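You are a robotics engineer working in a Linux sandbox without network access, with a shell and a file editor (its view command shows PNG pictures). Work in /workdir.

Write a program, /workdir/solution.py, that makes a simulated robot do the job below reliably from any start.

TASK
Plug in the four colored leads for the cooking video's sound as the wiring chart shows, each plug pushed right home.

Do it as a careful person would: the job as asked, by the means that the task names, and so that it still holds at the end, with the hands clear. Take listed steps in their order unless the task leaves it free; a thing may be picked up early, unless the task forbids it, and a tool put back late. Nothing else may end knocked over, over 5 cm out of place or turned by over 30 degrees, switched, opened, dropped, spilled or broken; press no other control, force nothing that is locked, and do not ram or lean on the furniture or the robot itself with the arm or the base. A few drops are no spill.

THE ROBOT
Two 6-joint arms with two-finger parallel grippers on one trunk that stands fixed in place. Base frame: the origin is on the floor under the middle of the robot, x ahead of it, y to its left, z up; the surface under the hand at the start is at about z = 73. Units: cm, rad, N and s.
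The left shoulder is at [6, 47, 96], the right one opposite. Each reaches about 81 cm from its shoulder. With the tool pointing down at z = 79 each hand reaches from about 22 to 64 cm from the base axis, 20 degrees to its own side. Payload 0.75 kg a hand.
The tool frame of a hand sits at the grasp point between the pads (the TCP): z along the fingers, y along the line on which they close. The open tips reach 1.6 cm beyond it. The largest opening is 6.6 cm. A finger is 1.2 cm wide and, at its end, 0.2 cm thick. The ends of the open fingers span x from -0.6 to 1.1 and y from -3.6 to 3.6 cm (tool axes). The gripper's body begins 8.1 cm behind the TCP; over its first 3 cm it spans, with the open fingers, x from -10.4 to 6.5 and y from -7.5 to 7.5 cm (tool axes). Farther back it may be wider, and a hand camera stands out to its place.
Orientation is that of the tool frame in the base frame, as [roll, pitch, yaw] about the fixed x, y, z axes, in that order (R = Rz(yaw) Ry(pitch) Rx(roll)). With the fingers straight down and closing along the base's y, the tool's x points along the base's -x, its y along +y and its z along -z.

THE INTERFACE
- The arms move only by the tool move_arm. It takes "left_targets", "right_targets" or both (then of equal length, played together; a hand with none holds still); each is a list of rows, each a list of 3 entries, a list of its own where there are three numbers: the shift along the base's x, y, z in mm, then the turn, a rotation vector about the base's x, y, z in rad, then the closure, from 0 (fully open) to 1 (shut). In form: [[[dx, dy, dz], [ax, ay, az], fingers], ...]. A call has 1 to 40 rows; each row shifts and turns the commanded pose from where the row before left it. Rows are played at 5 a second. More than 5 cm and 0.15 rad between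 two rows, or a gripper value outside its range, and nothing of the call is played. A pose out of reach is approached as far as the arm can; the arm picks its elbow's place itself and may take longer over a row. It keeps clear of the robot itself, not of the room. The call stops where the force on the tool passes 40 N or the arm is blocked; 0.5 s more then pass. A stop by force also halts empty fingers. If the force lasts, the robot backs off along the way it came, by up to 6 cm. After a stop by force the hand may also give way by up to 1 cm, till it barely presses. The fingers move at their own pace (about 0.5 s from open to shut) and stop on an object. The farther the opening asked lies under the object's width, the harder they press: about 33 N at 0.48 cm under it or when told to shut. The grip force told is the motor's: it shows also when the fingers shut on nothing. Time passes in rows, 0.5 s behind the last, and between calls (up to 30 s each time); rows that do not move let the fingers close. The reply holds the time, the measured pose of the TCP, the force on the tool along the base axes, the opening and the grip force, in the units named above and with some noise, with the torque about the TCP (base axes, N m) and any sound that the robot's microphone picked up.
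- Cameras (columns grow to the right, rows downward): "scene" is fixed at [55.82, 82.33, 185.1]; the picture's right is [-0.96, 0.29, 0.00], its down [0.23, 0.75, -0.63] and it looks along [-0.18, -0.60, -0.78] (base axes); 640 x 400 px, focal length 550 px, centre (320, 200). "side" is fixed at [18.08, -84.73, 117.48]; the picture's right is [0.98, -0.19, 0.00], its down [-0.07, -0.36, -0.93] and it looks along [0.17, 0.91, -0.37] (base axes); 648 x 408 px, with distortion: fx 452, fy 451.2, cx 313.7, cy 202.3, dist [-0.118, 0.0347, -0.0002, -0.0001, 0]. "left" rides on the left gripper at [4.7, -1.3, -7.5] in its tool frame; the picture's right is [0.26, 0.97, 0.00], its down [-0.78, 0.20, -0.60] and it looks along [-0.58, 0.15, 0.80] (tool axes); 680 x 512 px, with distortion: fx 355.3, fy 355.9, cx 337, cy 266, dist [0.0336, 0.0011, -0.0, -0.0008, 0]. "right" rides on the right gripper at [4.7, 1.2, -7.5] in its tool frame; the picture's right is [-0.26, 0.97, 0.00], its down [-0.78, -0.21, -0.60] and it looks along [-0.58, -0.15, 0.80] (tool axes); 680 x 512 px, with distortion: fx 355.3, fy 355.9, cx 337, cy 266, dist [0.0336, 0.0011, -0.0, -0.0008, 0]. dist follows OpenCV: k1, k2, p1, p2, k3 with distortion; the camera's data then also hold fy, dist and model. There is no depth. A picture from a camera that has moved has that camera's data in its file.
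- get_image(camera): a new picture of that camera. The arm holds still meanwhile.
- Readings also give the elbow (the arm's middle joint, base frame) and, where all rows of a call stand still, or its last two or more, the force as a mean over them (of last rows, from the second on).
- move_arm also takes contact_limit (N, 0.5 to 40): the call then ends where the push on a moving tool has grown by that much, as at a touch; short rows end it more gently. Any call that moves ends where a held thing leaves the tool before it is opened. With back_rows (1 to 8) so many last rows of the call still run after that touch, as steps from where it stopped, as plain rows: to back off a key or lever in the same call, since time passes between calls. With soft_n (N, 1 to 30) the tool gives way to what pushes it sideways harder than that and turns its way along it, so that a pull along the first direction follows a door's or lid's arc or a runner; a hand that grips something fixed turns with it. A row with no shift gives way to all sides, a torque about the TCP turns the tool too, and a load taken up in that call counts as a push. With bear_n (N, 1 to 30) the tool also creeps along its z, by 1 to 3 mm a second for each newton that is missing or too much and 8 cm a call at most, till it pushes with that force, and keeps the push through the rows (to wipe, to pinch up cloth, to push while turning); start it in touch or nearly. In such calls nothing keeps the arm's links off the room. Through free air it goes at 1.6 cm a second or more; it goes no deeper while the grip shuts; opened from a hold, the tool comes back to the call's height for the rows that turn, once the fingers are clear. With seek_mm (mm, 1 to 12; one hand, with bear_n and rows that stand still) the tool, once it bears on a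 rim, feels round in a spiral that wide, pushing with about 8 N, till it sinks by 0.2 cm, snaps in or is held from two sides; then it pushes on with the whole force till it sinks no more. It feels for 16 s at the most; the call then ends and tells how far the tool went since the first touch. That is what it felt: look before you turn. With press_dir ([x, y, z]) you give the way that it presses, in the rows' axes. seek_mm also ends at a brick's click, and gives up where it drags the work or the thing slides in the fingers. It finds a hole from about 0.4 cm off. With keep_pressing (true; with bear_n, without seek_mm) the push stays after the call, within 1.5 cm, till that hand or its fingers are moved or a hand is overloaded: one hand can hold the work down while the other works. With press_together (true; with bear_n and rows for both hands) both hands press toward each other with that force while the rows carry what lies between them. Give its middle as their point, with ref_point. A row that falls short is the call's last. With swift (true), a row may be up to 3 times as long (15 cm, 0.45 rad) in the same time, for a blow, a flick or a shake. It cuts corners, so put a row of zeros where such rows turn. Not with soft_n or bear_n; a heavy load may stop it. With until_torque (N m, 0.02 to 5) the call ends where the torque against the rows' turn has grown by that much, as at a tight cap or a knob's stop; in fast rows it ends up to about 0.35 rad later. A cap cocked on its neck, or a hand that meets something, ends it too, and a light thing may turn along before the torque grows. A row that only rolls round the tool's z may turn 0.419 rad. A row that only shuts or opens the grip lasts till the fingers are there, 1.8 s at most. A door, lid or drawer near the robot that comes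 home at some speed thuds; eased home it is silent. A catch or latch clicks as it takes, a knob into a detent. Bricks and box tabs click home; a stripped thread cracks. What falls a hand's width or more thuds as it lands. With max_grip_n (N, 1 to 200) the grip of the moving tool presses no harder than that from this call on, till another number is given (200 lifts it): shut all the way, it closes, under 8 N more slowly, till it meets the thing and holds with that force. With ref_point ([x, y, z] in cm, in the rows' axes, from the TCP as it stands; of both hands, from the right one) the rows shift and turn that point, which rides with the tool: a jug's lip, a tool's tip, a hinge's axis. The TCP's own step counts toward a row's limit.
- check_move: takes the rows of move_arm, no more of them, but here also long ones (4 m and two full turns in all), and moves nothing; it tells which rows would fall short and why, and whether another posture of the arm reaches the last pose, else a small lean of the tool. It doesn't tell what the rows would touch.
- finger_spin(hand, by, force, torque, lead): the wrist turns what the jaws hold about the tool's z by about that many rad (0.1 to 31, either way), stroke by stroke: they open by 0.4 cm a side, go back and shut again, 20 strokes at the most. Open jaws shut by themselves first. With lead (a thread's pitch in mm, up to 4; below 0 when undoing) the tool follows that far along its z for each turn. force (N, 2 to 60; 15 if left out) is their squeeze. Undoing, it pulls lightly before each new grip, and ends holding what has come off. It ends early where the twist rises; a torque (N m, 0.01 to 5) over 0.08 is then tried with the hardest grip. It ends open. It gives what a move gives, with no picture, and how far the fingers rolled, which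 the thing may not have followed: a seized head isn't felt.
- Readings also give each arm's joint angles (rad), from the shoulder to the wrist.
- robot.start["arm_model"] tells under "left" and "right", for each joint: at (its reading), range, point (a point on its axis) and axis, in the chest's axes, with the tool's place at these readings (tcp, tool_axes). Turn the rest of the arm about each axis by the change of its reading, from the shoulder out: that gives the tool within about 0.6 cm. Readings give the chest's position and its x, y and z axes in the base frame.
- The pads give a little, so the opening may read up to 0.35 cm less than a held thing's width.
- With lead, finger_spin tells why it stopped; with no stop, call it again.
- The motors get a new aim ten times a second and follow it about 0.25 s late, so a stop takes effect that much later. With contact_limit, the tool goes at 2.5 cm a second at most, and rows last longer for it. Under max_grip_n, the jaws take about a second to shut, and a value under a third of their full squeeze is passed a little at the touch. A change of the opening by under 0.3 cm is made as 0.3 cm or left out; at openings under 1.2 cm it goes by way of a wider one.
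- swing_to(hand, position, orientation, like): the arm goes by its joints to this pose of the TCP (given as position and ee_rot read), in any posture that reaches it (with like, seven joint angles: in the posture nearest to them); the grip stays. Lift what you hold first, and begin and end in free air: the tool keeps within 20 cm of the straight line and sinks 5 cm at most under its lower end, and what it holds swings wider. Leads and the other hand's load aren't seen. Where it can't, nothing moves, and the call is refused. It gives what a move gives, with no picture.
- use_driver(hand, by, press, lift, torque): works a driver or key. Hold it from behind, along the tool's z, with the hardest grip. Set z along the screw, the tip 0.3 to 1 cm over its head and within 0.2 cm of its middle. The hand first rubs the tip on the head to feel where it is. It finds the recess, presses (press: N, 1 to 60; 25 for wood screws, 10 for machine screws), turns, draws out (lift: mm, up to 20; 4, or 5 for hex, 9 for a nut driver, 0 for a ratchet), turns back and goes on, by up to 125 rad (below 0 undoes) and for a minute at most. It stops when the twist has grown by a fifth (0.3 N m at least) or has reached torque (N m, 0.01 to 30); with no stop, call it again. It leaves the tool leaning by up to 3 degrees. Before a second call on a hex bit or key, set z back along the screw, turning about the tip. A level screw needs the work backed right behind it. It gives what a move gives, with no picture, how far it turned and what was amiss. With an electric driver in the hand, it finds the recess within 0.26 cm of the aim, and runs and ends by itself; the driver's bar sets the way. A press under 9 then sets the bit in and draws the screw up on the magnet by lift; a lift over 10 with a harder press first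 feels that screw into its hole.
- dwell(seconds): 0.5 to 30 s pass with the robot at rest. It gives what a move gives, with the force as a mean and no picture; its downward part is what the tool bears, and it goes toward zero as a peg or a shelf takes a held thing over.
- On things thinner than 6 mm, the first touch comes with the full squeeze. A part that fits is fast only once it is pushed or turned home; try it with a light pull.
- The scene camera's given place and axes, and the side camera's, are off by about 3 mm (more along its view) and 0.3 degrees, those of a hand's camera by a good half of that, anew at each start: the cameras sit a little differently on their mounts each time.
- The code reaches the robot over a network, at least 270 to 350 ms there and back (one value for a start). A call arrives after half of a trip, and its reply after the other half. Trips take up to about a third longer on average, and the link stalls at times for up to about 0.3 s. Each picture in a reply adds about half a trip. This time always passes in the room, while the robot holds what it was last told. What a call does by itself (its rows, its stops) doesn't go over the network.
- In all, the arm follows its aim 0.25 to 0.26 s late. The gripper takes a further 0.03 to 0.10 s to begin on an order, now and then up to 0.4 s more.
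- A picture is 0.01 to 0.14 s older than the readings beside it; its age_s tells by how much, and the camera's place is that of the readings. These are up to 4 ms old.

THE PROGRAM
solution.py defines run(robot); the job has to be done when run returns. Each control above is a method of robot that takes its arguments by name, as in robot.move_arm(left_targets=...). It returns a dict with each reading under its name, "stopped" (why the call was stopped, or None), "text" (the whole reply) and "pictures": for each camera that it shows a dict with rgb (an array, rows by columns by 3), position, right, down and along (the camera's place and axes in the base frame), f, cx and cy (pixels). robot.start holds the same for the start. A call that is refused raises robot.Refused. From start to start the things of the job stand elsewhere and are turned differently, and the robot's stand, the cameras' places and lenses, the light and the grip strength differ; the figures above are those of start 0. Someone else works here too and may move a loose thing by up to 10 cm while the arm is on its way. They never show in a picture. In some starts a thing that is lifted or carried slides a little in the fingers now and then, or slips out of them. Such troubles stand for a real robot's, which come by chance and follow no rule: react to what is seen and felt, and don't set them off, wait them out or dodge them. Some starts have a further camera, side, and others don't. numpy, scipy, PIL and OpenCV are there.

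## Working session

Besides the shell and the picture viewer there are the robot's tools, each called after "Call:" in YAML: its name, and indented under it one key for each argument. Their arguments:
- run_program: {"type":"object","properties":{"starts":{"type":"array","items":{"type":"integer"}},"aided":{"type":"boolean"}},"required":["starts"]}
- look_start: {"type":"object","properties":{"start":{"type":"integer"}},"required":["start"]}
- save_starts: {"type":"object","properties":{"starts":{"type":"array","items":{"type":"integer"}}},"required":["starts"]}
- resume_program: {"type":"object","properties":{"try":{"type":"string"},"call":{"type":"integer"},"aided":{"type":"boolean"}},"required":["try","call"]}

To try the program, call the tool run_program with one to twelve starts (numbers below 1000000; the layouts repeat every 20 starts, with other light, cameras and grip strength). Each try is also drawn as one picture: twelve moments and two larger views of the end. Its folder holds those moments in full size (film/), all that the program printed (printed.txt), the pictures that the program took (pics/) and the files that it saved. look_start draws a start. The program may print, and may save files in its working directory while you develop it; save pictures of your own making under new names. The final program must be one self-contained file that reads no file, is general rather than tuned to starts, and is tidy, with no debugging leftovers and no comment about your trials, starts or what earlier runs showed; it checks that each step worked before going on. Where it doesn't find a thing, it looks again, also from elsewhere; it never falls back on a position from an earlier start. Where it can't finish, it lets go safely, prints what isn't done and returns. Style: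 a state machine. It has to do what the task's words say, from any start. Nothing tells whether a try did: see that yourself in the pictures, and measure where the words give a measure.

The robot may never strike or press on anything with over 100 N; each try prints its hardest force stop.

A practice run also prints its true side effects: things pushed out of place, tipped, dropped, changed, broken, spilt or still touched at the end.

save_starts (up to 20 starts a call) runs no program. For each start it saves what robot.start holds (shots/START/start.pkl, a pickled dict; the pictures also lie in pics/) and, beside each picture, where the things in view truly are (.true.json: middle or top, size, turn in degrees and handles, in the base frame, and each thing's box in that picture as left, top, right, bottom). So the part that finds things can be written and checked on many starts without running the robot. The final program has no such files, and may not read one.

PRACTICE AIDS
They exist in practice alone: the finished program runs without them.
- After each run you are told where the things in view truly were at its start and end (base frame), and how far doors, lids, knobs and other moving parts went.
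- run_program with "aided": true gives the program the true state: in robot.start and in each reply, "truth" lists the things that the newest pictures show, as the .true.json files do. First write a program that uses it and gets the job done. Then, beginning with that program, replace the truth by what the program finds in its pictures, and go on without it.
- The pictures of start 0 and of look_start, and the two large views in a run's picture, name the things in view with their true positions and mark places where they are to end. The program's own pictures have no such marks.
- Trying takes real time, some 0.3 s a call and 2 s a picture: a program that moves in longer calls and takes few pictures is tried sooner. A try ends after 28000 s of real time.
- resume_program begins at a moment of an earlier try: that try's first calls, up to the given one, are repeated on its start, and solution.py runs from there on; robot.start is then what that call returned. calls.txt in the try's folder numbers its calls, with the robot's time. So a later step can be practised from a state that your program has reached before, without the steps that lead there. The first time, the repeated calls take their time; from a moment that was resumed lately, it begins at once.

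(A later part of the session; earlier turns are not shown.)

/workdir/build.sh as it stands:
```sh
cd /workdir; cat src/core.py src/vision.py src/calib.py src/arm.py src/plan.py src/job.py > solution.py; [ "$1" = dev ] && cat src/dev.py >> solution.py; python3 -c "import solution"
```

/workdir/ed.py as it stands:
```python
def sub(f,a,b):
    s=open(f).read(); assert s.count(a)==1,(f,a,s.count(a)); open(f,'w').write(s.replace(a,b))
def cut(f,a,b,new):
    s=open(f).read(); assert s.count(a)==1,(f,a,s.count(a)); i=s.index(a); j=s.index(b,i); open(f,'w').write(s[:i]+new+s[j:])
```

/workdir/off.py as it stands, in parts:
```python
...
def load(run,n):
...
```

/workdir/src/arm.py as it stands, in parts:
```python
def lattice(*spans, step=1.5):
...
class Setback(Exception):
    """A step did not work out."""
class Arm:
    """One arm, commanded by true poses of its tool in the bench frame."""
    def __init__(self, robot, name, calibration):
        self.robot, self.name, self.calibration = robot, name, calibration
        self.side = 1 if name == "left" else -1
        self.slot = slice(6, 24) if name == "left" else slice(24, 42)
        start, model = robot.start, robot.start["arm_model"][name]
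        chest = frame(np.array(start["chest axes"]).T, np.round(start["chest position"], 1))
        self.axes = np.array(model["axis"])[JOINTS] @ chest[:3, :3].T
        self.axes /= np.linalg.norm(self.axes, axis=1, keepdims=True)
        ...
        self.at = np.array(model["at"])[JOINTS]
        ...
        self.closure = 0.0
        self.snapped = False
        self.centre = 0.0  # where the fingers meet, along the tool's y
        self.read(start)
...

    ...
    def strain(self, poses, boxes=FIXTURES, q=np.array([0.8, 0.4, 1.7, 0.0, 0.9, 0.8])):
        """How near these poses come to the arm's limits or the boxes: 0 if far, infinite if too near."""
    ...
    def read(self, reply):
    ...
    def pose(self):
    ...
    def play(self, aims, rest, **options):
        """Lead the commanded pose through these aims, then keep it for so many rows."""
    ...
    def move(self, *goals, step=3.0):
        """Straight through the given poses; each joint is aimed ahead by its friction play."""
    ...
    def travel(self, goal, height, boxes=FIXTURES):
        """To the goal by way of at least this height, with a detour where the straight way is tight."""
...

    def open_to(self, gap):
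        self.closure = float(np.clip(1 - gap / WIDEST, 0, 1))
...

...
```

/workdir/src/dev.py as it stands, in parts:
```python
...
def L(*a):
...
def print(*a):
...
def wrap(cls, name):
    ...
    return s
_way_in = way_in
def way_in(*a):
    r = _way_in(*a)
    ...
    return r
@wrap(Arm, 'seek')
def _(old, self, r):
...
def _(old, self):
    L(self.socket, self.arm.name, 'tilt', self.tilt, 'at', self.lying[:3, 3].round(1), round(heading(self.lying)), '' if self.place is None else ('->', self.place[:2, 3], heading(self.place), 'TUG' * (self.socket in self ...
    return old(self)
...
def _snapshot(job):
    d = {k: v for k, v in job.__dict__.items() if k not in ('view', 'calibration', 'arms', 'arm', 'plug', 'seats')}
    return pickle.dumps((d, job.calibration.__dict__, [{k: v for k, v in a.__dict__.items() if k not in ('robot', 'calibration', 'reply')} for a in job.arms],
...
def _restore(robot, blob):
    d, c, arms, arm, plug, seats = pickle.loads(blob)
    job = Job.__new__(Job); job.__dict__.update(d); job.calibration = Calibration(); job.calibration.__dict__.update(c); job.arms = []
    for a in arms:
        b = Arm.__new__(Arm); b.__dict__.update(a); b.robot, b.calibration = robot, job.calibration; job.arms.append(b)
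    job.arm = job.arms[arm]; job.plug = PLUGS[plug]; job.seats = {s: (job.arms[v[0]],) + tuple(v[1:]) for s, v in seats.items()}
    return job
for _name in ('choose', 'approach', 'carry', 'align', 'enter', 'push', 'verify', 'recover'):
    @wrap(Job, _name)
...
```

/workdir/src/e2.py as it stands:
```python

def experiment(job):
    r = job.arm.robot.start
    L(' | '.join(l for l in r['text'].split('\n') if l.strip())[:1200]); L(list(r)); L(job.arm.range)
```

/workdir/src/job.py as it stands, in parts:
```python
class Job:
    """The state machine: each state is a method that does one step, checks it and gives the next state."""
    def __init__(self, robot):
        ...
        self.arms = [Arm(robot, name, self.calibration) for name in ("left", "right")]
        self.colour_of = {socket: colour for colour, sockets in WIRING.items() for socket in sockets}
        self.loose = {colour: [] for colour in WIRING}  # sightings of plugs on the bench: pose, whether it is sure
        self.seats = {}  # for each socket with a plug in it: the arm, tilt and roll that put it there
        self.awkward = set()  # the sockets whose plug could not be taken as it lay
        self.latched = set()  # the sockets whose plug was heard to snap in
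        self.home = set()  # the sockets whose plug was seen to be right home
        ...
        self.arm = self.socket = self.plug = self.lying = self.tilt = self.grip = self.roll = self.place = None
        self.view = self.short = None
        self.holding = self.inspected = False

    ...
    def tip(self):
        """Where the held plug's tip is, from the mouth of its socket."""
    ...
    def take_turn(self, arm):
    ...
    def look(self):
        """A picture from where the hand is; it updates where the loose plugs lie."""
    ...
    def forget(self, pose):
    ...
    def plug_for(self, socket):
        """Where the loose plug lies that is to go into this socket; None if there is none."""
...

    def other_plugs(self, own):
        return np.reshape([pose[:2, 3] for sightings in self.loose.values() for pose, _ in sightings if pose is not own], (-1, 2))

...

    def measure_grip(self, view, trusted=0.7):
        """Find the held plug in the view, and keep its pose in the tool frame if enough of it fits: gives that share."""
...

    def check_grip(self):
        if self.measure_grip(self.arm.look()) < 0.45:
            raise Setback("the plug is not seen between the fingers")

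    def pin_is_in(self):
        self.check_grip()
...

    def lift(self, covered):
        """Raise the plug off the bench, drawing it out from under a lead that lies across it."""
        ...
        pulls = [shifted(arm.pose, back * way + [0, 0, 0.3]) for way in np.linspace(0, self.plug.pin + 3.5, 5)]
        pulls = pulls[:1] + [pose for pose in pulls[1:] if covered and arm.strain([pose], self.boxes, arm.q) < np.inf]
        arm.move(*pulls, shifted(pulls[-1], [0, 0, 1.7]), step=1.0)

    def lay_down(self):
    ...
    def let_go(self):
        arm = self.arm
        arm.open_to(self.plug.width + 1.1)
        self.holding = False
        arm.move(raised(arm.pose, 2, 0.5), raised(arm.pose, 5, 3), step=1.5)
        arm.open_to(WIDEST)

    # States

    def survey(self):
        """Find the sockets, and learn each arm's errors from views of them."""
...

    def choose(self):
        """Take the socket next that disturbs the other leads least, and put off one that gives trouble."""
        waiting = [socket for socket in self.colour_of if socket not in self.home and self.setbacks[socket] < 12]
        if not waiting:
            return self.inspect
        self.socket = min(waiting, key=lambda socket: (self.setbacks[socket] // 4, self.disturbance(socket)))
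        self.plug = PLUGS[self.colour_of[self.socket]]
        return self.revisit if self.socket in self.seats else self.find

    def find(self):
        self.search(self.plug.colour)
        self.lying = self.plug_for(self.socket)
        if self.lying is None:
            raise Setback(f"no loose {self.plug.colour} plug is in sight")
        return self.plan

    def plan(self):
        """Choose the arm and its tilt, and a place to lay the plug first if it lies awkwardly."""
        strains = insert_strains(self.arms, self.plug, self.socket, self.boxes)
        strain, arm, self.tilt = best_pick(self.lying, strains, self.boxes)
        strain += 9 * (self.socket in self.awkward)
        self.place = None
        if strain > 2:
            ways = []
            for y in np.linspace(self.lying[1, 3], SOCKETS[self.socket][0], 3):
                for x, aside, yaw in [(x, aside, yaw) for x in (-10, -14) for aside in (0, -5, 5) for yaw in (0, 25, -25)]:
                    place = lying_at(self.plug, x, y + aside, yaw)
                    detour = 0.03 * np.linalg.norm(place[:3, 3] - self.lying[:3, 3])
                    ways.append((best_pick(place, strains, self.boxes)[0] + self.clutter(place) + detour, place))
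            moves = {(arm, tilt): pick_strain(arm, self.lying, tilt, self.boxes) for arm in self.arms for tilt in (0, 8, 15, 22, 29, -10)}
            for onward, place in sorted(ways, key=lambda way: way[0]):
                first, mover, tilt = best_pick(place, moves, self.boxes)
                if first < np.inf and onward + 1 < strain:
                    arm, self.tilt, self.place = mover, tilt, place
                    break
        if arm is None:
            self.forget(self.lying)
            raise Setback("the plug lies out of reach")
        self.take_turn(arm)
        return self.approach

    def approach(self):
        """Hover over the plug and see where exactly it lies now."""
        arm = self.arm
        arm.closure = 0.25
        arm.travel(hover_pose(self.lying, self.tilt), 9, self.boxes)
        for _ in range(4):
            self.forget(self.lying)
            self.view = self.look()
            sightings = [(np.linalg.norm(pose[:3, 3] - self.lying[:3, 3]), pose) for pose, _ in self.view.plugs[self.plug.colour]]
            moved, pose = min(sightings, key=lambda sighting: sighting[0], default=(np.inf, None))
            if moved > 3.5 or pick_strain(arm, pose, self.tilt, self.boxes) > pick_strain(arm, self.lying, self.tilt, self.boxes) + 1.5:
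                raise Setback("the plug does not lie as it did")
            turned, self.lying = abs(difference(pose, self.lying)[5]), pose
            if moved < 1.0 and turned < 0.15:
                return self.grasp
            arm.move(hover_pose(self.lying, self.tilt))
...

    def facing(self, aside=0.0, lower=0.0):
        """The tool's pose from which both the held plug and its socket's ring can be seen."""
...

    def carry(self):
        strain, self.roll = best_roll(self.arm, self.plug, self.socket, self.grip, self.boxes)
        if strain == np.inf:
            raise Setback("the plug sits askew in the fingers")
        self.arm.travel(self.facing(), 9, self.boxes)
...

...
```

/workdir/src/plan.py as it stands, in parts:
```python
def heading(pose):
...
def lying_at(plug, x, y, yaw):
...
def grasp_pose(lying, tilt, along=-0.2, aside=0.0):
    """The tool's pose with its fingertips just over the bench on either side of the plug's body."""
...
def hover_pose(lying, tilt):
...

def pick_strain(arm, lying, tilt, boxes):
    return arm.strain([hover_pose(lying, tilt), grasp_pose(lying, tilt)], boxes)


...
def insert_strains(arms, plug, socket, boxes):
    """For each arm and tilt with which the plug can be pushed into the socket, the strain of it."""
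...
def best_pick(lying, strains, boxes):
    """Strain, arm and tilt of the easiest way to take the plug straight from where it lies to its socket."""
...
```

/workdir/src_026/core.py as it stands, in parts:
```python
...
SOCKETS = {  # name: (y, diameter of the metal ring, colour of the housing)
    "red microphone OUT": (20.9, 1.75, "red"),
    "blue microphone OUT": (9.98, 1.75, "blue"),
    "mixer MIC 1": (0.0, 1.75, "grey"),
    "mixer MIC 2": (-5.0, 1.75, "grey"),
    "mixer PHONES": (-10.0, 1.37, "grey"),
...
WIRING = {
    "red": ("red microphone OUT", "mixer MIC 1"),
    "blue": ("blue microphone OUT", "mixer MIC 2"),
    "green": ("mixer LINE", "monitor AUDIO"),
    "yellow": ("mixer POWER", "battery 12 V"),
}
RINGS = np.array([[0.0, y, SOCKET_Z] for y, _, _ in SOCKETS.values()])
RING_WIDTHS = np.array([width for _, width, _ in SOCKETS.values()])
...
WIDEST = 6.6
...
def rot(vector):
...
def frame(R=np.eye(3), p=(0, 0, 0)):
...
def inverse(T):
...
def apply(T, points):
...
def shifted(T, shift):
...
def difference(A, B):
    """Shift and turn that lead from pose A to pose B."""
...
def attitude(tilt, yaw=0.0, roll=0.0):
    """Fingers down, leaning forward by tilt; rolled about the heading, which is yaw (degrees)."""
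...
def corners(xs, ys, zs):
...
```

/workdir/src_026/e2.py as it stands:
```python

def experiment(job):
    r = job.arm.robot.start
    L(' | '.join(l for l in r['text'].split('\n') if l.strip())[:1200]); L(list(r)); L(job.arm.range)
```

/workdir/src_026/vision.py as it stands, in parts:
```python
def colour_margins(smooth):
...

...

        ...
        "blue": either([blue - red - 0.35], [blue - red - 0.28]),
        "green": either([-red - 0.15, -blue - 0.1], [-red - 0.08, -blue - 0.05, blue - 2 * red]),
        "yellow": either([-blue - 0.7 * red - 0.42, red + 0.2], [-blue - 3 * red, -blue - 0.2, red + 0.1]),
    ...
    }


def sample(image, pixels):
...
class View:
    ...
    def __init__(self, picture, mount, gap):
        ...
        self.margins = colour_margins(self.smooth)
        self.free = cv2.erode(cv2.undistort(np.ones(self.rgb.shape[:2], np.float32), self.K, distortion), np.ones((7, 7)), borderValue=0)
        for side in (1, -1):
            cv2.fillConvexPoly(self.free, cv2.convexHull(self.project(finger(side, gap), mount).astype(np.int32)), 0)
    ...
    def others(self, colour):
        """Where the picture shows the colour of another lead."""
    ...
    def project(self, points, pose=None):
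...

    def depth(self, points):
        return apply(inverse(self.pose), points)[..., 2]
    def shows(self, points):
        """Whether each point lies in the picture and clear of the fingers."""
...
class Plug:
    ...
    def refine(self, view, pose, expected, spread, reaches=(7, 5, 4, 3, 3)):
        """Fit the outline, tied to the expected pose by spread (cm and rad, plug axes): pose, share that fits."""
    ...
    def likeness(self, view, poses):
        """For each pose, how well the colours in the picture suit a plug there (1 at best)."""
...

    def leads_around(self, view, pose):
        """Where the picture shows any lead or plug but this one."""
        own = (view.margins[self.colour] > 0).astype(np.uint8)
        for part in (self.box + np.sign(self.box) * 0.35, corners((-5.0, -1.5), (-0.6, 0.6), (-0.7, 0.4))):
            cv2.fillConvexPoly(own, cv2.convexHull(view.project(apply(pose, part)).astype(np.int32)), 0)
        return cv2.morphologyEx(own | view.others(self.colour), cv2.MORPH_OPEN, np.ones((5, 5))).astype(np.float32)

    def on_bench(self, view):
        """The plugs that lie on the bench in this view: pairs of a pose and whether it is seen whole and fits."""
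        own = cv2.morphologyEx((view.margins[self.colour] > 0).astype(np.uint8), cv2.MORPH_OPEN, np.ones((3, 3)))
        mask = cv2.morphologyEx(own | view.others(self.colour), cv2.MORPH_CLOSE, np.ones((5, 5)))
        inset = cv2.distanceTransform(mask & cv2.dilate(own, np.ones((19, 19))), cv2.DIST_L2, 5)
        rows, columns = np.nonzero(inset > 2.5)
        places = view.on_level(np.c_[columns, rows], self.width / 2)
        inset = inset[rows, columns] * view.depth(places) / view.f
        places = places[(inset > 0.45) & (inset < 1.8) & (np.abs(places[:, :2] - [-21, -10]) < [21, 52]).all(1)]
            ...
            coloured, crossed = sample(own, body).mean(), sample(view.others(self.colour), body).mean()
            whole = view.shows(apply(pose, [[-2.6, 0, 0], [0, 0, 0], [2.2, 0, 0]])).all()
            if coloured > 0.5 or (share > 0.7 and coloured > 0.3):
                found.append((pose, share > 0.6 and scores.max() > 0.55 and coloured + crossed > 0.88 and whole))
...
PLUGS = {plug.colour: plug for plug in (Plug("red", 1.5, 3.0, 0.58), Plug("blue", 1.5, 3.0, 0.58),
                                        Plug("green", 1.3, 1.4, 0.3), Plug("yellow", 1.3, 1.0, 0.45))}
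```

View /workdir/v/a.png

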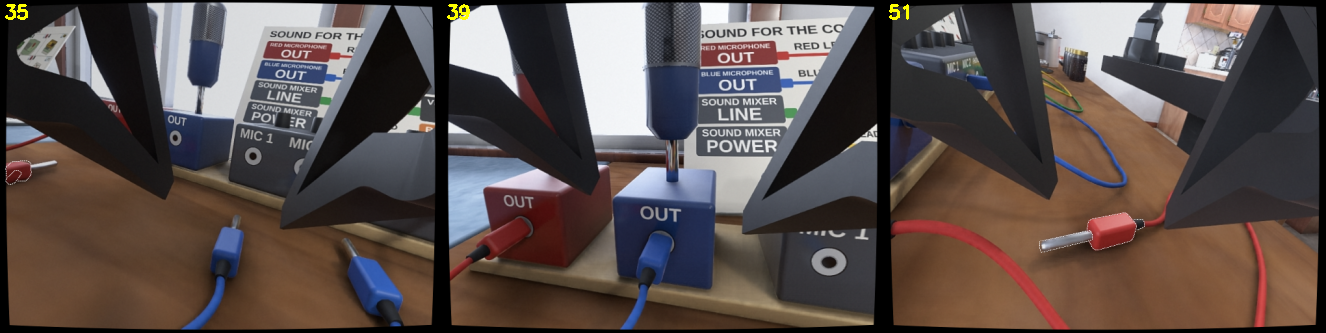

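```bash
cd /workdir && cat > t12.py <<'EOF'
from off import *
colour_of={s:c for c,ss in WIRING.items() for s in ss}
def cover(socket, start, other, y):
    end = SOCKETS[socket][0]
    low, high = sorted([end, end + 0.6 * (start - end)])
    reach = 4.0 if colour_of[socket]==colour_of[other] else 6.5
    return float(np.clip((reach - max(low - y, y - high)) / 3, 0, 1))
def harm(s,ys): return sum(cover(s,ys[s],o,y) for o,y in ys.items() if o!=s)
short={'red microphone OUT':'R1','mixer MIC 1':'R2','blue microphone OUT':'B1','mixer MIC 2':'B2','mixer LINE':'G1','monitor AUDIO':'G2','mixer POWER':'Y1','battery 12 V':'Y2'}
for s in range(20):
    th={}
    for f in glob.glob(f'shots/{s}/pics/*.true.json'):
        for t in json.load(open(f))['things']: th[t['name'],tuple(t['centre'])]=t
    k=[t for t in th.values() if t['name']=='first mixer knob'][0]['centre']
    O=np.array([k[0]-4.33,k[1]+1.2,73.]); ys={}
    for c in PLUGS:
        ts=sorted([t for t in th.values() if t['name']==c+' plug'],key=lambda t:-t['centre'][1])
        for t,sock in zip(ts,WIRING[c]): ys[sock]=t['centre'][1]-O[1]
    out=' '.join('%.0f'%y for y in ys.values())+' | '; seats={}; moved=set()
    while ys:
        a=min(ys,key=lambda s:harm(s,ys)+0.003*abs(ys[s]-SOCKETS[s][0])); h=harm(a,ys)
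        if h>0.3:
            def cost(b,y):
                new={**ys,b:y}; lo,hi=sorted([y,ys[b]])
                rest=min((harm(a,new) for a in ys if cover(a,ys[a],b,ys[b])>0 and a!=b),default=9)
                return rest+sum(cover(s,y0,b,y) for s,y0 in seats.items())+sum(lo-4<v<hi+4 for o,v in ys.items() if o!=b)+0.015*(hi-lo)
            c,b,y=min([(cost(b,ys[b]+d),b,ys[b]+d) for b in ys if b not in moved for d in range(-12,13,1) if abs(d)>1],default=(9,0,0))
            if c<h-0.1:
                out+=f'[{short[b]} {ys[b]:.0f}>{y:.0f}] '; ys[b]=y; moved.add(b); continue
        out+=short[a]+(f'({h:.1f})' if h>0.05 else '')+' '; seats[a]=ys.pop(a)
    print(s,out)
EOF
python3 t12.py
```

```text
0 18 10 1 -8 -20 -28 -42 -48 | G2 R1 B2 G1 Y1 Y2 [R2 10>16] B1(0.1) R2 
1 20 12 -4 -12 -17 -24 -32 -39 | R1 Y2 [B1 -4>-7] R2 B1 B2 G1 [Y1 -32>-36] G2 Y1 
2 25 18 8 0 -15 -22 -38 -46 | G1 B1 Y2 B2 G2 R2 R1 Y1 
3 25 18 0 -7 -22 -28 -36 -43 | Y2 G2 B2 G1 B1 Y1 R2 R1 
4 26 19 1 -6 -18 -26 -30 -38 | B2 G1 Y2 B1 R2 R1 G2(1.0) Y1 
5 24 16 4 -4 -23 -31 -41 -49 | B2 G2 R1 G1 B1 R2 Y1 Y2 
6 18 10 1 -6 -13 -19 -35 -43 | Y2 B2 G1 R1 G2(0.2) Y1 [R2 10>15] B1(0.4) R2 
7 17 9 -5 -12 -17 -26 -33 -41 | Y2 R1 [B1 -5>-7] R2 B1 B2 G1 [Y1 -33>-36] G2 Y1 
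8 20 12 3 -5 -16 -24 -39 -47 | B2 R1 G1 Y2 G2 Y1 [R2 12>16] B1(0.2) R2 
9 17 9 -3 -11 -15 -23 -34 -40 | Y2 R1 [B1 -3>-1] B2 G1 [Y1 -34>-37] G2 Y1 [R2 9>15] B1(0.4) R2 
10 27 19 -1 -8 -23 -31 -40 -48 | G2 B2 G1 B1 R2 R1 Y1 Y2 
11 17 9 -6 -14 -19 -26 -44 -51 | G2 R1 R2 B1 B2 G1 Y1 Y2 
12 27 19 4 -3 -20 -27 -33 -41 | B2 Y2 G1 B1 R2 R1 [Y1 -33>-37] G2 Y1 
13 22 15 1 -7 -21 -29 -44 -52 | G2 R1 B2 G1 Y1 Y2 [R2 15>17] B1 R2 
14 29 21 10 2 -22 -30 -36 -44 | B1 Y2 G2 B2 G1 Y1 R2 R1 
15 24 17 -5 -13 -26 -34 -44 -52 | R1 B1 B2 G1 G2 R2 Y1 Y2 
16 24 16 1 -7 -16 -24 -40 -48 | G1 B2 R1 G2 B1 R2 Y1 Y2 
17 27 20 2 -5 -14 -22 -32 -40 | B2 G1 Y2 B1 R2 R1 [Y1 -32>-36] G2 Y1 
18 28 21 -3 -11 -15 -24 -40 -46 | G2 Y2 B1 B2 G1 Y1 R2 R1 
19 25 18 -3 -10 -18 -26 -36 -43 | Y2 G2 B1 B2 G1 Y1 R2 R1 
```

```bash
cd /workdir && cat > t13.py <<'EOF'
from off import *
import re,os
colour_of={s:c for c,ss in WIRING.items() for s in ss}
def near_mask(view, plug, pose, m):
    around = np.zeros(view.free.shape, np.uint8)
    for part in (plug.box + np.sign(plug.box) * m, corners((1.5, plug.tip[0]), (-0.3-m, 0.3+m), (-0.3, 0.3+m))):
        cv2.fillConvexPoly(around, cv2.convexHull(view.project(apply(pose, part)).astype(np.int32)), 1)
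    return around
rows=[]
for run in sorted(glob.glob('runs/026*')+glob.glob('runs/030*')+glob.glob('runs/025*')):
    k=0
    for l in open(run+'/log.txt'):
        m=re.match(r'\[(\d+) c\d+ t\d+\] (.*) (left|right) tilt (-?\d+) at',l)
        if m: plug=PLUGS[colour_of[m[2]]]; tilt=int(m[4]); k=0; prev=None; continue
        m=re.match(r'\[(\d+) c\d+ t\d+\] +grip \S+ \[(.*?)\] pitch (\S+)',l)
        if m and k<2:
            k+=1; v=load(run[5:],int(m[1])); g=frame(attitude(tilt).T@rot([0,np.radians(float(m[3])),0]),[float(x) for x in m[2].split()]); pose=v.tool@g
            o=cv2.morphologyEx(v.others(plug.colour)&(v.margins['orange']<0),cv2.MORPH_OPEN,np.ones((5,5)))
            a=(v.f/v.depth(pose[:3,3]))**2
            n0=near_mask(v,plug,pose,0.0)&o; n1=near_mask(v,plug,pose,0.45)&o
            both=(n1&prev).sum()/a if prev is not None else -1; prev=n1
            if n1.sum()/a>0.08: print(run[5:],m[1],k,plug.colour,'in %.2f near %.2f both %.2f'%(n0.sum()/a,n1.sum()/a,both))
EOF
python3 t13.py
```

```text
026_start11 25 1 red in 0.01 near 0.37 both -1.00
026_start14 41 1 yellow in 0.00 near 0.64 both -1.00
026_start16 53 1 yellow in 0.29 near 0.29 both -1.00
030_start17 41 1 yellow in 0.99 near 1.36 both -1.00
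030_start17 42 2 yellow in 0.61 near 1.17 both 0.16
030_start18 35 1 blue in 0.29 near 1.62 both -1.00
030_start18 36 2 blue in 0.32 near 1.51 both 1.34
030_start20 51 1 red in 0.01 near 0.17 both -1.00
030_start21 40 1 blue in 1.13 near 1.76 both -1.00
030_start21 41 2 blue in 1.29 near 2.05 both 0.15
030_start24 50 1 yellow in 0.98 near 2.24 both -1.00
030_start24 51 2 yellow in 1.56 near 2.88 both 0.81
```

```bash
cd /workdir && cp -r src src_030 && python3 - <<'EOF'
from ed import *
# vision
cut('src/vision.py','    def leads_around(self','    def on_bench(self','''    def leads_around(self, view, pose):
        """Where the picture shows any lead or plug but this one."""
        itself = view.mask(apply(pose, self.box + np.sign(self.box) * 0.35), apply(pose, corners((-5.0, -1.5), (-0.6, 0.6), (-0.7, 0.4))))
        own = (view.margins[self.colour] > 0) & ~itself
        return cv2.morphologyEx(own | view.others(self.colour), cv2.MORPH_OPEN, np.ones((5, 5))).astype(np.float32)

    def snagged(self, view, pose):
        """Whether another lead runs over the held plug."""
        others = cv2.morphologyEx(view.others(self.colour) & (view.margins["orange"] < 0), cv2.MORPH_OPEN, np.ones((5, 5)))
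        parts = self.box, corners((1.5, self.tip[0]), (-0.3, 0.3), (-0.3, 0.3))
        on, around = (others[view.mask(*[apply(pose, part + margin * np.sign(part)) for part in parts])].sum()
                      * (view.depth(pose[:3, 3]) / view.f) ** 2 for margin in (0, 0.45))
        return on > 0.15 and around > 0.85

''')
sub('src/vision.py','''    def depth(self, points):''','''    def mask(self, *bodies):
        """The pixels that these convex bodies, each given by its corners, take up."""
        mask = np.zeros(self.free.shape, np.uint8)
        for body in bodies:
            cv2.fillConvexPoly(mask, cv2.convexHull(self.project(body).astype(np.int32)), 1)
        return mask > 0

    def depth(self, points):''')
sub('src/vision.py','''            whole = view.shows(apply(pose, [[-2.6, 0, 0], [0, 0, 0], [2.2, 0, 0]])).all()
''','''            around = view.project(apply(pose, corners((-2.6, 2.6), (-2.2, 2.2), (0,))))
            whole = view.shows(apply(pose, [[-2.6, 0, 0], [0, 0, 0], [2.2, 0, 0]])).all() and (sample(view.rgb, around).max(2) > 0).all()
''')
# plan
cut('src/plan.py','def way_in(','def pick_strain(','''def ways_in(view, plug, lying):
    """Where, behind and beside the grip, the fingers can come down with no lead under or between them, the best first."""
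    leads, side = plug.leads_around(view, lying), plug.width / 2 + 0.7

    def crowding(xs, ys, zs):
        return np.mean(sample(leads, view.project(apply(lying, lattice(xs, ys, zs, step=0.25)))))

    low, high = (0.3 - plug.width / 2, plug.width / 2), (plug.width / 2, 2.5)
    costs = {(back, aside): 0.004 * (back + abs(aside)) + crowding((-1.0 - back, 0.5 - back), (aside - side, aside + side), high)
             + 0.3 * sum(crowding((-1.0 - back, 0.5 - back), (y, y), low) for y in (side - 0.3, 0.3 - side))
             for back in range(4) for aside in (0, 1.5, -1.5, 3, -3)}
    return sorted(costs, key=costs.get), crowding((-2.0, plug.tip[0] + 0.3), (-side - 0.5, side + 0.5), (0.4, 0.9)) > 0.02


def cover(socket, start, other, y):
    """How likely the socket's lead, with its plug brought from y = start, comes to lie over the other socket's plug at y."""
    end = SOCKETS[socket][0]
    low, high = sorted([end, end + 0.6 * (start - end)])
    reach = 4.0 if COLOURS[socket] == COLOURS[other] else 6.5
    return float(np.clip((reach - max(low - y, y - high)) / 3, 0, 1))


def harm(socket, ys):
    """How many of the plugs that lie at these ys would be covered once this socket has its plug."""
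    if socket not in ys:
        return 0.0
    return sum(cover(socket, ys[socket], other, y) for other, y in ys.items() if y != ys[socket])


''')
sub('src/core.py','RINGS = np.array','COLOURS = {socket: colour for colour, sockets in WIRING.items() for socket in sockets}\nRINGS = np.array')
s=open('src/job.py').read()
s=s.replace('        self.colour_of = {socket: colour for colour, sockets in WIRING.items() for socket in sockets}\n','').replace('self.colour_of','COLOURS')
open('src/job.py','w').write(s)
sub('src/job.py','''        self.latched = set()''','''        self.shifted = set()  # the sockets whose plug has been laid somewhere else
        self.latched = set()''')
sub('src/job.py','self.view = self.short = None','self.view = self.short = self.strains = self.spot = None')
cut('src/job.py','    def other_plugs(self','    def measure_grip(self','''    def loose_ys(self):
        return {socket: self.plug_for(socket)[1, 3] for socket in COLOURS if self.plug_for(socket) is not None}

    def clutter(self, socket, start, y):
        """How many loose plugs and hanging leads the socket's plug would meet if it were shifted from y = start to y."""
        low, high = min(start, y - 4), max(start, y + 4)
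        return (sum(low < other_y < high for other, other_y in self.loose_ys().items() if other != socket)
                + sum(cover(other, SOCKETS[other][0], socket, y) for other in self.seats))

    def making_room(self, ys):
        """The best shift of a loose plug that lets another go to its socket: harm that is left, its socket, its new y."""
        ways = [(np.inf, None, None)]
        for socket, start in ys.items():
            hindered = [other for other in ys if other != socket and cover(other, ys[other], socket, start)]
            if hindered and socket not in self.shifted and self.setbacks[socket] < 4:
                for y in start + np.r_[-12:-2, 3:13]:
                    left = min(harm(other, {**ys, socket: y}) for other in hindered)
                    ways.append((left + self.clutter(socket, start, y) + 0.015 * abs(y - start), socket, y))
        return min(ways, key=lambda way: way[0])

    def places(self):
        """Where the plug could be laid to be taken up again, each place with its cost, the best first."""
        start, ways = self.lying[1, 3], []
        ys = [self.spot] if self.spot is not None else np.r_[start + np.array([-9, -6, 6, 9]), np.linspace(start, SOCKETS[self.socket][0], 4)]
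        for x, y, yaw in corners((-9, -13), ys, (0, 25, -25)):
            place = lying_at(self.plug, x, y, yaw)
            way = np.linalg.norm(place[:3, 3] - self.lying[:3, 3])
            cost = self.clutter(self.socket, start, y) + 0.03 * way + (self.socket in self.awkward and abs(y - start) < 5)
            ways.append((cost + best_pick(place, self.strains, self.boxes)[0], place))
        return sorted(ways, key=lambda way: way[0])

''')
sub('src/job.py','''    def check_grip(self):
        if self.measure_grip(self.arm.look()) < 0.45:
            raise Setback("the plug is not seen between the fingers")
''','''    def check_grip(self):
        self.view = self.arm.look()
        if self.measure_grip(self.view) < 0.45:
            raise Setback("the plug is not seen between the fingers")
''')
cut('src/job.py','    def choose(self):','    def find(self):','''    def choose(self):
        """Take the socket next whose lead covers no loose plug, or make room for it; put off one that gives trouble."""
        waiting = [socket for socket in COLOURS if socket not in self.home and self.setbacks[socket] < 12]
        if not waiting:
            return self.inspect
        ys = {socket: y for socket, y in self.loose_ys().items() if socket in waiting}
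        self.socket = min(waiting, key=lambda socket: (self.setbacks[socket] // 4, harm(socket, ys)))
        left, socket, self.spot = self.making_room(ys)
        if left + 0.3 < harm(self.socket, ys):
            self.socket = socket
        else:
            self.spot = None
        self.plug = PLUGS[COLOURS[self.socket]]
        return self.revisit if self.socket in self.seats else self.find

''')
cut('src/job.py','    def plan(self):','    def facing(self','''    def plan(self):
        """Choose the arm and its tilt, and a place to lay the plug first if it lies awkwardly or in the way."""
        self.strains, self.place = insert_strains(self.arms, self.plug, self.socket, self.boxes), None
        strain, arm, self.tilt = best_pick(self.lying, self.strains, self.boxes)
        strain += 9 * (self.socket in self.awkward or self.spot is not None)
        if strain > 2:
            moves = {(arm, tilt): pick_strain(arm, self.lying, tilt, self.boxes) for arm in self.arms for tilt in (8, 15, 0, 22, 29, -10)}
            for onward, place in self.places():
                first, mover, tilt = best_pick(place, moves, self.boxes)
                if first < np.inf and onward + 1 < strain:
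                    arm, self.tilt, self.place = mover, tilt, place
                    break
        if arm is None:
            self.forget(self.lying)
            raise Setback("the plug lies out of reach")
        self.take_turn(arm)
        return self.approach

    def approach(self):
        """Hover over the plug and see where exactly it lies now."""
        arm = self.arm
        arm.closure = 0.25
        for height in (9, 0, 0, 0):
            arm.travel(hover_pose(self.lying, self.tilt), height, self.boxes)
            self.forget(self.lying)
            self.view = self.look()
            sightings = [(np.linalg.norm(pose[:3, 3] - self.lying[:3, 3]), pose) for pose, _ in self.view.plugs[self.plug.colour]]
            moved, pose = min(sightings, key=lambda sighting: sighting[0], default=(np.inf, self.lying))
            turned = abs(difference(pose, self.lying)[5])
            if moved > 3.5 or turned > 0.7 or pick_strain(arm, pose, self.tilt, self.boxes) == np.inf:
                raise Setback("the plug does not lie as it did")
            self.lying = pose
            if moved < 1.0 and turned < 0.15:
                return self.descend
        raise Setback("the plug does not lie still")

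    def descend(self):
        """Bring the fingers round the plug's body, or its sleeve where that has failed, keeping other leads outside."""
        arm, plug = self.arm, self.plug
        self.by_sleeve = self.socket in self.awkward and self.place is not None
        self.awkward ^= {self.socket}
        self.inspected = False
        along, width = (-2.7, 0.8) if self.by_sleeve else (-0.2, plug.width)

        def goal(back, aside, height):
            return shifted(grasp_pose(self.lying, self.tilt, along - back, aside - arm.centre), [0, 0, height])

        ways, self.covered = ways_in(self.view, plug, self.lying)
        ways = [way for way in ways if not (self.by_sleeve and way[0])]
        back, aside = next((way for way in ways if arm.strain([goal(*way, 2)], self.boxes, arm.q) < np.inf), (0, 0))
        over = plug.width + 0.35
        arm.closure = 1 - (width + (0.6 if self.covered else 1.4)) / WIDEST
        steps = [(aside, 4.0), (aside, 2.8), (aside, over), (aside / 3, over)] if aside else [(0, 2.6)]
        for aside, height in steps + [(0, over), (0, 0.9), (0, 0.3)]:
            arm.move(goal(back, aside, height), step=1.2)
        if arm.pose[2, 3] > goal(back, 0, 0.95)[2, 3]:
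            raise Setback("the fingers came down on something")
        arm.closure = 1 - (width + 1.4) / WIDEST
        for way in range(back, -1, -1) if back else [0]:
            arm.move(goal(way, 0, 0.15 * (way > 0)), step=1.2)
        return self.grasp

    def grasp(self):
        """Take the plug and lift it; one that has come up with another lead is to be laid down elsewhere."""
        arm, plug = self.arm, self.plug
        self.grip = inverse(arm.pose) @ self.lying
        arm.open_to(0)
        self.holding = arm.gap > 0.2
        if not self.holding or (not self.by_sleeve and abs(arm.gap - plug.width + 0.1) > 0.2):
            raise Setback(f"the fingers closed to {arm.gap} cm, not on the plug alone")
        self.grip = frame(attitude(self.tilt).T, self.grip[:3, 3] * [1, 0, 1] + [0, arm.centre, 0])
        self.forget(self.lying)
        self.lift()
        if not self.by_sleeve:
            self.check_grip()
            arm.centre = self.grip[1, 3]
            if self.place is None and self.setbacks[self.socket] < 8 and plug.snagged(self.view, self.view.tool @ self.grip):
                self.spot = None
                self.place = next((place for _, place in self.places() if pick_strain(arm, place, self.tilt, self.boxes) < np.inf), self.lying)
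        self.awkward.discard(self.socket)
        return self.carry if self.place is None else self.shift

    def shift(self):
        """Lay the plug where it is out of the way and can be taken in a way that suits its socket."""
        self.arm.travel(shifted(self.place, [0, 0, 1.5]) @ inverse(self.grip), 4, self.boxes)
        self.lay_down()
        self.setbacks[self.socket] += 1
        self.shifted.add(self.socket)
        return self.choose

''')
sub('src/job.py','def lift(self, covered):','def lift(self):')
sub('src/job.py','if covered and arm.strain','if self.covered and arm.strain')
sub('src/job.py','self.holding = self.inspected = False','self.holding = self.inspected = self.covered = self.by_sleeve = False')
# arm
sub('src/arm.py','''        if strain == np.inf:
            raise Setback("there is no free way to the goal")''','''        self.stuck = strain == np.inf and self.strain([goal], boxes) < np.inf
        if strain == np.inf:
            raise Setback("there is no free way to the goal")''')
sub('src/arm.py','''        self.snapped = False
''','''        self.snapped = self.stuck = False
''')
sub('src/arm.py','''    def open_to(self, gap):''','''    def unwind(self):
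        """Get out of a posture from which no way leads on: up and away from the fixtures, then by the joints."""
        near = self.pose[0, 3] > -12
        for shift in ([-2 * near, 0, 3], [-4 * near, 0, 3], [0, 0, max(0, 24 - self.pose[2, 3])]):
            self.play([shifted(self.aim, shift)], 1)
        rest = frame(attitude(0), [28, 36 * self.side, 103])
        try:
            self.read(self.robot.swing_to(hand=self.name, position=list(rest[:3, 3]), orientation=[np.pi, 0, np.pi],
                                          like=self.robot.start[self.name + "_joint angles"]))
        except self.robot.Refused:
            return
        self.aim = rest if np.linalg.norm(difference(self.reading, rest)[:3]) < 2 else self.reading
        self.bias, self.stuck = np.zeros(6), False

    def open_to(self, gap):''')
sub('src/job.py','''        arm = self.arm
        if self.socket is None:
            return self.survey if self.surveys < 4 else self.finish
        self.setbacks[self.socket] += 1
        try:''','''        arm = self.arm
        if self.socket is None:
            return self.survey if self.surveys < 4 else self.finish
        self.setbacks[self.socket] += 1
        try:''')
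sub('src/job.py','''        self.holding = False
        return self.choose

    def inspect''','''        self.holding = False
        for arm in self.arms:
            if arm.stuck:
                arm.unwind()
        return self.choose

    def inspect''')
# dev
cut('src/dev.py','_way_in = way_in',"@wrap(Arm, 'seek')",'''_ways_in = ways_in
def ways_in(*a):
    r = _ways_in(*a)
    if r[1] or any(r[0][0]): L('   way in', r[0][:2], bool(r[1]))
    return r
@wrap(Plug, 'snagged')
def _(old, self, *a):
    r = old(self, *a)
    if r: L('   SNAGGED')
    return r
@wrap(Arm, 'unwind')
def _(old, self):
    q = self.q; old(self); L('   UNWIND', q, self.q, self.stuck)
''')
sub('src/dev.py',"'TUG' * (self.socket in self.awkward)))","'TUG' * (self.socket in self.awkward) + 'ROOM' * (self.spot is not None)))")
sub('src/dev.py',"if k not in ('view',","if k not in ('strains', 'view',")
sub('src/dev.py',"job.plug = PLUGS[plug];","job.plug = PLUGS.get(plug); job.strains = {};")
sub('src/dev.py',"job.arm = job.arms[arm];","job.arm = job.arms[arm or 0];")
sub('src/dev.py',"    job = Job.__new__(Job); job.__dict__.update(d);","    job = Job.__new__(Job); job.shifted = set(); job.spot = None; job.__dict__.update(d);")
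sub('src/dev.py',"b = Arm.__new__(Arm);","b = Arm.__new__(Arm); b.stuck = False;")
EOF
sh build.sh dev && cat > t14.py <<'EOF'
from off import *
for r,n,c in (('026_start12',38,'yellow'),('026_start16',42,'yellow'),('030_start17',40,'yellow'),('030_start20',50,'red'),('030_start21',39,'blue'),('030_start24',49,'yellow'),('030_start18',34,'blue'),('030_start19',51,'red'),('030_start19',35,'red'),('030_start19',35,'blue')):
    v=load(r,n)
    for p,s in PLUGS[c].on_bench(v):
        w,cov=ways_in(v,PLUGS[c],p); print(r,n,p[:2,3],round(heading(p)),s,w[:3],cov)
EOF
python3 t14.py
```

```text
Traceback (most recent call last):
  File "/workdir/t14.py", line 4, in <module>
    for p,s in PLUGS[c].on_bench(v):
               ~~~~~~~~~~~~~~~~~^^^
  File "<string>", line 352, in on_bench
numpy.exceptions.AxisError: axis 2 is out of bounds for array of dimension 2
```

```bash
cd /workdir && python3 - <<'EOF'
from ed import *
sub('src/vision.py','''        self.free = cv2.erode(cv2.undistort(np.ones(self.rgb.shape[:2], np.float32), self.K, distortion), np.ones((7, 7)), borderValue=0)
''','''        self.inside = cv2.erode(cv2.undistort(np.ones(self.rgb.shape[:2], np.float32), self.K, distortion), np.ones((7, 7)), borderValue=0)
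        self.free = self.inside.copy()
''')
sub('src/vision.py','(sample(view.rgb, around).max(2) > 0).all()','sample(view.inside, around).min() > 0.9')
EOF
sh build.sh dev; python3 t14.py
```

```text
026_start12 38 [-12.25 -32.74] 4 True [(2, -1.5), (3, -1.5), (2, -3)] True
026_start16 42 [-11.24 -40.46] -17 False [(0, 0), (1, 0), (0, 1.5)] False
026_start16 42 [-13.6  -48.12] -17 False [(0, 3), (0, -3), (1, 3)] True
030_start17 40 [ -7.14 -32.03] 8 True [(3, -1.5), (3, 3), (3, -3)] True
030_start20 50 [-15.96  10.66] -30 True [(2, 0), (3, 0), (2, 1.5)] True
030_start21 39 [-11.67 -11.55] -24 True [(3, -1.5), (3, 3), (3, -3)] True
030_start24 49 [ -7.02 -29.77] 8 True [(1, 1.5), (2, 1.5), (1, 3)] True
030_start18 34 [ -8.05 -13.45] -27 True [(2, -1.5), (2, -3), (2, 3)] True
030_start19 51 [-12.95  17.18] 13 True [(0, 1.5), (2, 0), (1, 1.5)] False
030_start19 35 [-11.95  18.19] -118 False [(0, 3), (0, -3), (1, 3)] False
030_start19 35 [ -7.81 -10.61] 17 False [(0, 0), (1, 0), (0, 1.5)] False
030_start19 35 [-10.2  -3. ] 18 True [(0, 0), (1, 0), (0, 1.5)] False
```

```bash
cd /workdir && python3 - <<'EOF'
from ed import *
sub('src/dev.py',"""for s, v in seats.items()}
    return job""","""for s, v in seats.items()}
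    if job.plug: job.strains = insert_strains(job.arms, job.plug, job.socket, job.boxes)
    return job""")
open('src/e2.py','w').write('''def experiment(job):
    target, state = job.socket, job.approach
    for _ in range(70):
        try: state = state()
        except Setback as s:
            print(job.socket, s); state = job.recover
        if target in job.home: break
    _log.flush(); builtins.print(''.join(l[:110].rstrip() + '\\n' for l in open('log.txt') if 'seek' not in l and 'align' not in l and 'grip True' not in l))
''')
EOF
cat > t15.py <<'EOF'
from off import *
v=load('026_start16',42); p=PLUGS['yellow'].on_bench(v)[1][0]; m=v.mask(apply(p,PLUGS['yellow'].box))
print(m.sum(),{c:((v.margins[c]>0)&m).sum() for c in WIRING},{c:((v.margins[c]>0)&m&(v.margins['yellow']<=0)).sum() for c in WIRING})
EOF
python3 t15.py; python3 res.py 030_start18 143 approach e2
```

```text
2223 {'red': np.int64(0), 'blue': np.int64(0), 'green': np.int64(427), 'yellow': np.int64(1284)} {'red': np.int64(0), 'blue': np.int64(0), 'green': np.int64(427), 'yellow': np.int64(0)}
```

```bash
cd /workdir && python3 - <<'EOF'
from ed import *
sub('src/vision.py','[-red - 0.08, -blue - 0.05, blue - 2 * red])','[-red - 0.08, -blue - 0.05, blue - 2 * red, (240 - smooth[..., 0]) / 100])')
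EOF
python3 t15.py; python3 res.py 030_start18 143 approach e2
```

```text
Traceback (most recent call last):
  File "/workdir/t15.py", line 2, in <module>
    v=load('026_start16',42); p=PLUGS['yellow'].on_bench(v)[1][0]; m=v.mask(apply(p,PLUGS['yellow'].box))
                                ~~~~~~~~~~~~~~~~~~~~~~~~~~~^^^
IndexError: list index out of range
```

```bash
cd /workdir && cat > t15.py <<'EOF'
from off import *
v=load('026_start16',42); P=PLUGS['yellow']; print([(p[:3,3],s) for p,s in P.on_bench(v)])
p=lying_at(P,-13.6,-48.12,-17); px=v.project([p[:3,3]])[0].astype(int); print(px, P.likeness(v,p[None]), P.refine(v,p,p,P.LYING)[1])
c=v.rgb[px[1]-60:px[1]+60,px[0]-60:px[0]+60,::-1]; y=(v.margins['yellow']>0)[px[1]-60:px[1]+60,px[0]-60:px[0]+60]
cv2.imwrite('v/a.png',cv2.resize(np.hstack([c,c*y[...,None]]),None,fx=3,fy=3))
m=v.mask(apply(p,P.box))&(v.margins['yellow']<=0); print(np.percentile(v.smooth[m],[10,30,50,70,90],axis=0))
EOF
python3 t15.py; sed -n '/def likeness/,/def leads_around/p' src/vision.py
```

```text
[(array([-11.24, -40.46,   0.75]), np.False_)]
[341 130] [0.45] 0.9155844155844156
[[ 44.47  34.96  27.64]
 [ 55.28  46.05  37.23]
 [253.61 253.52 186.8 ]
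 [254.52 254.43 196.68]
 [254.89 254.8  207.66]]
    def likeness(self, view, poses):
        """For each pose, how well the colours in the picture suit a plug there (1 at best)."""
        probes = np.r_[self.box, [[-1.9, 0, 0], [-2.2, 0, 0], [-3.0, 0, 0]]]
        pixels = view.project(probes @ np.swapaxes(poses[:, :3, :3], 1, 2) + poses[:, None, :3, 3])
        box, middle = pixels[:, :8], pixels[:, :8].mean(1, keepdims=True)
        angles = np.arange(16) * np.pi / 8
        outline = np.take_along_axis(box, np.argmax(box @ [np.cos(angles), np.sin(angles)], 1)[..., None], 1)
        sides = np.roll(outline, -1, 1) - outline
        weights = np.linalg.norm(sides, axis=2)
        weights = np.tile(weights / weights.sum(1, keepdims=True) / 3, 3)
        rim = np.concatenate([outline + k * sides for k in (0.17, 0.5, 0.83)], 1) - middle
        own = view.has(self.colour)
        inside, crossed, around = ((weights * np.mean([sample(image, middle + k * rim) for k in scales], 0)).sum(1) for image, scales in
                                   ((own, (0.4, 0.8)), (np.float32(view.others(self.colour)), (0.4, 0.8)), (own, (1.25,))))
        body = inside + 0.5 * np.minimum(crossed, inside) - around
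        sleeve = sample(view.has("black") * (1 - own) * view.free, pixels[:, 8:10]).mean(1)
        return 0.75 * body + 0.17 * sleeve + 0.08 * sample(own, pixels[:, 10:])[:, 0]

    def leads_around(self, view, pose):
```

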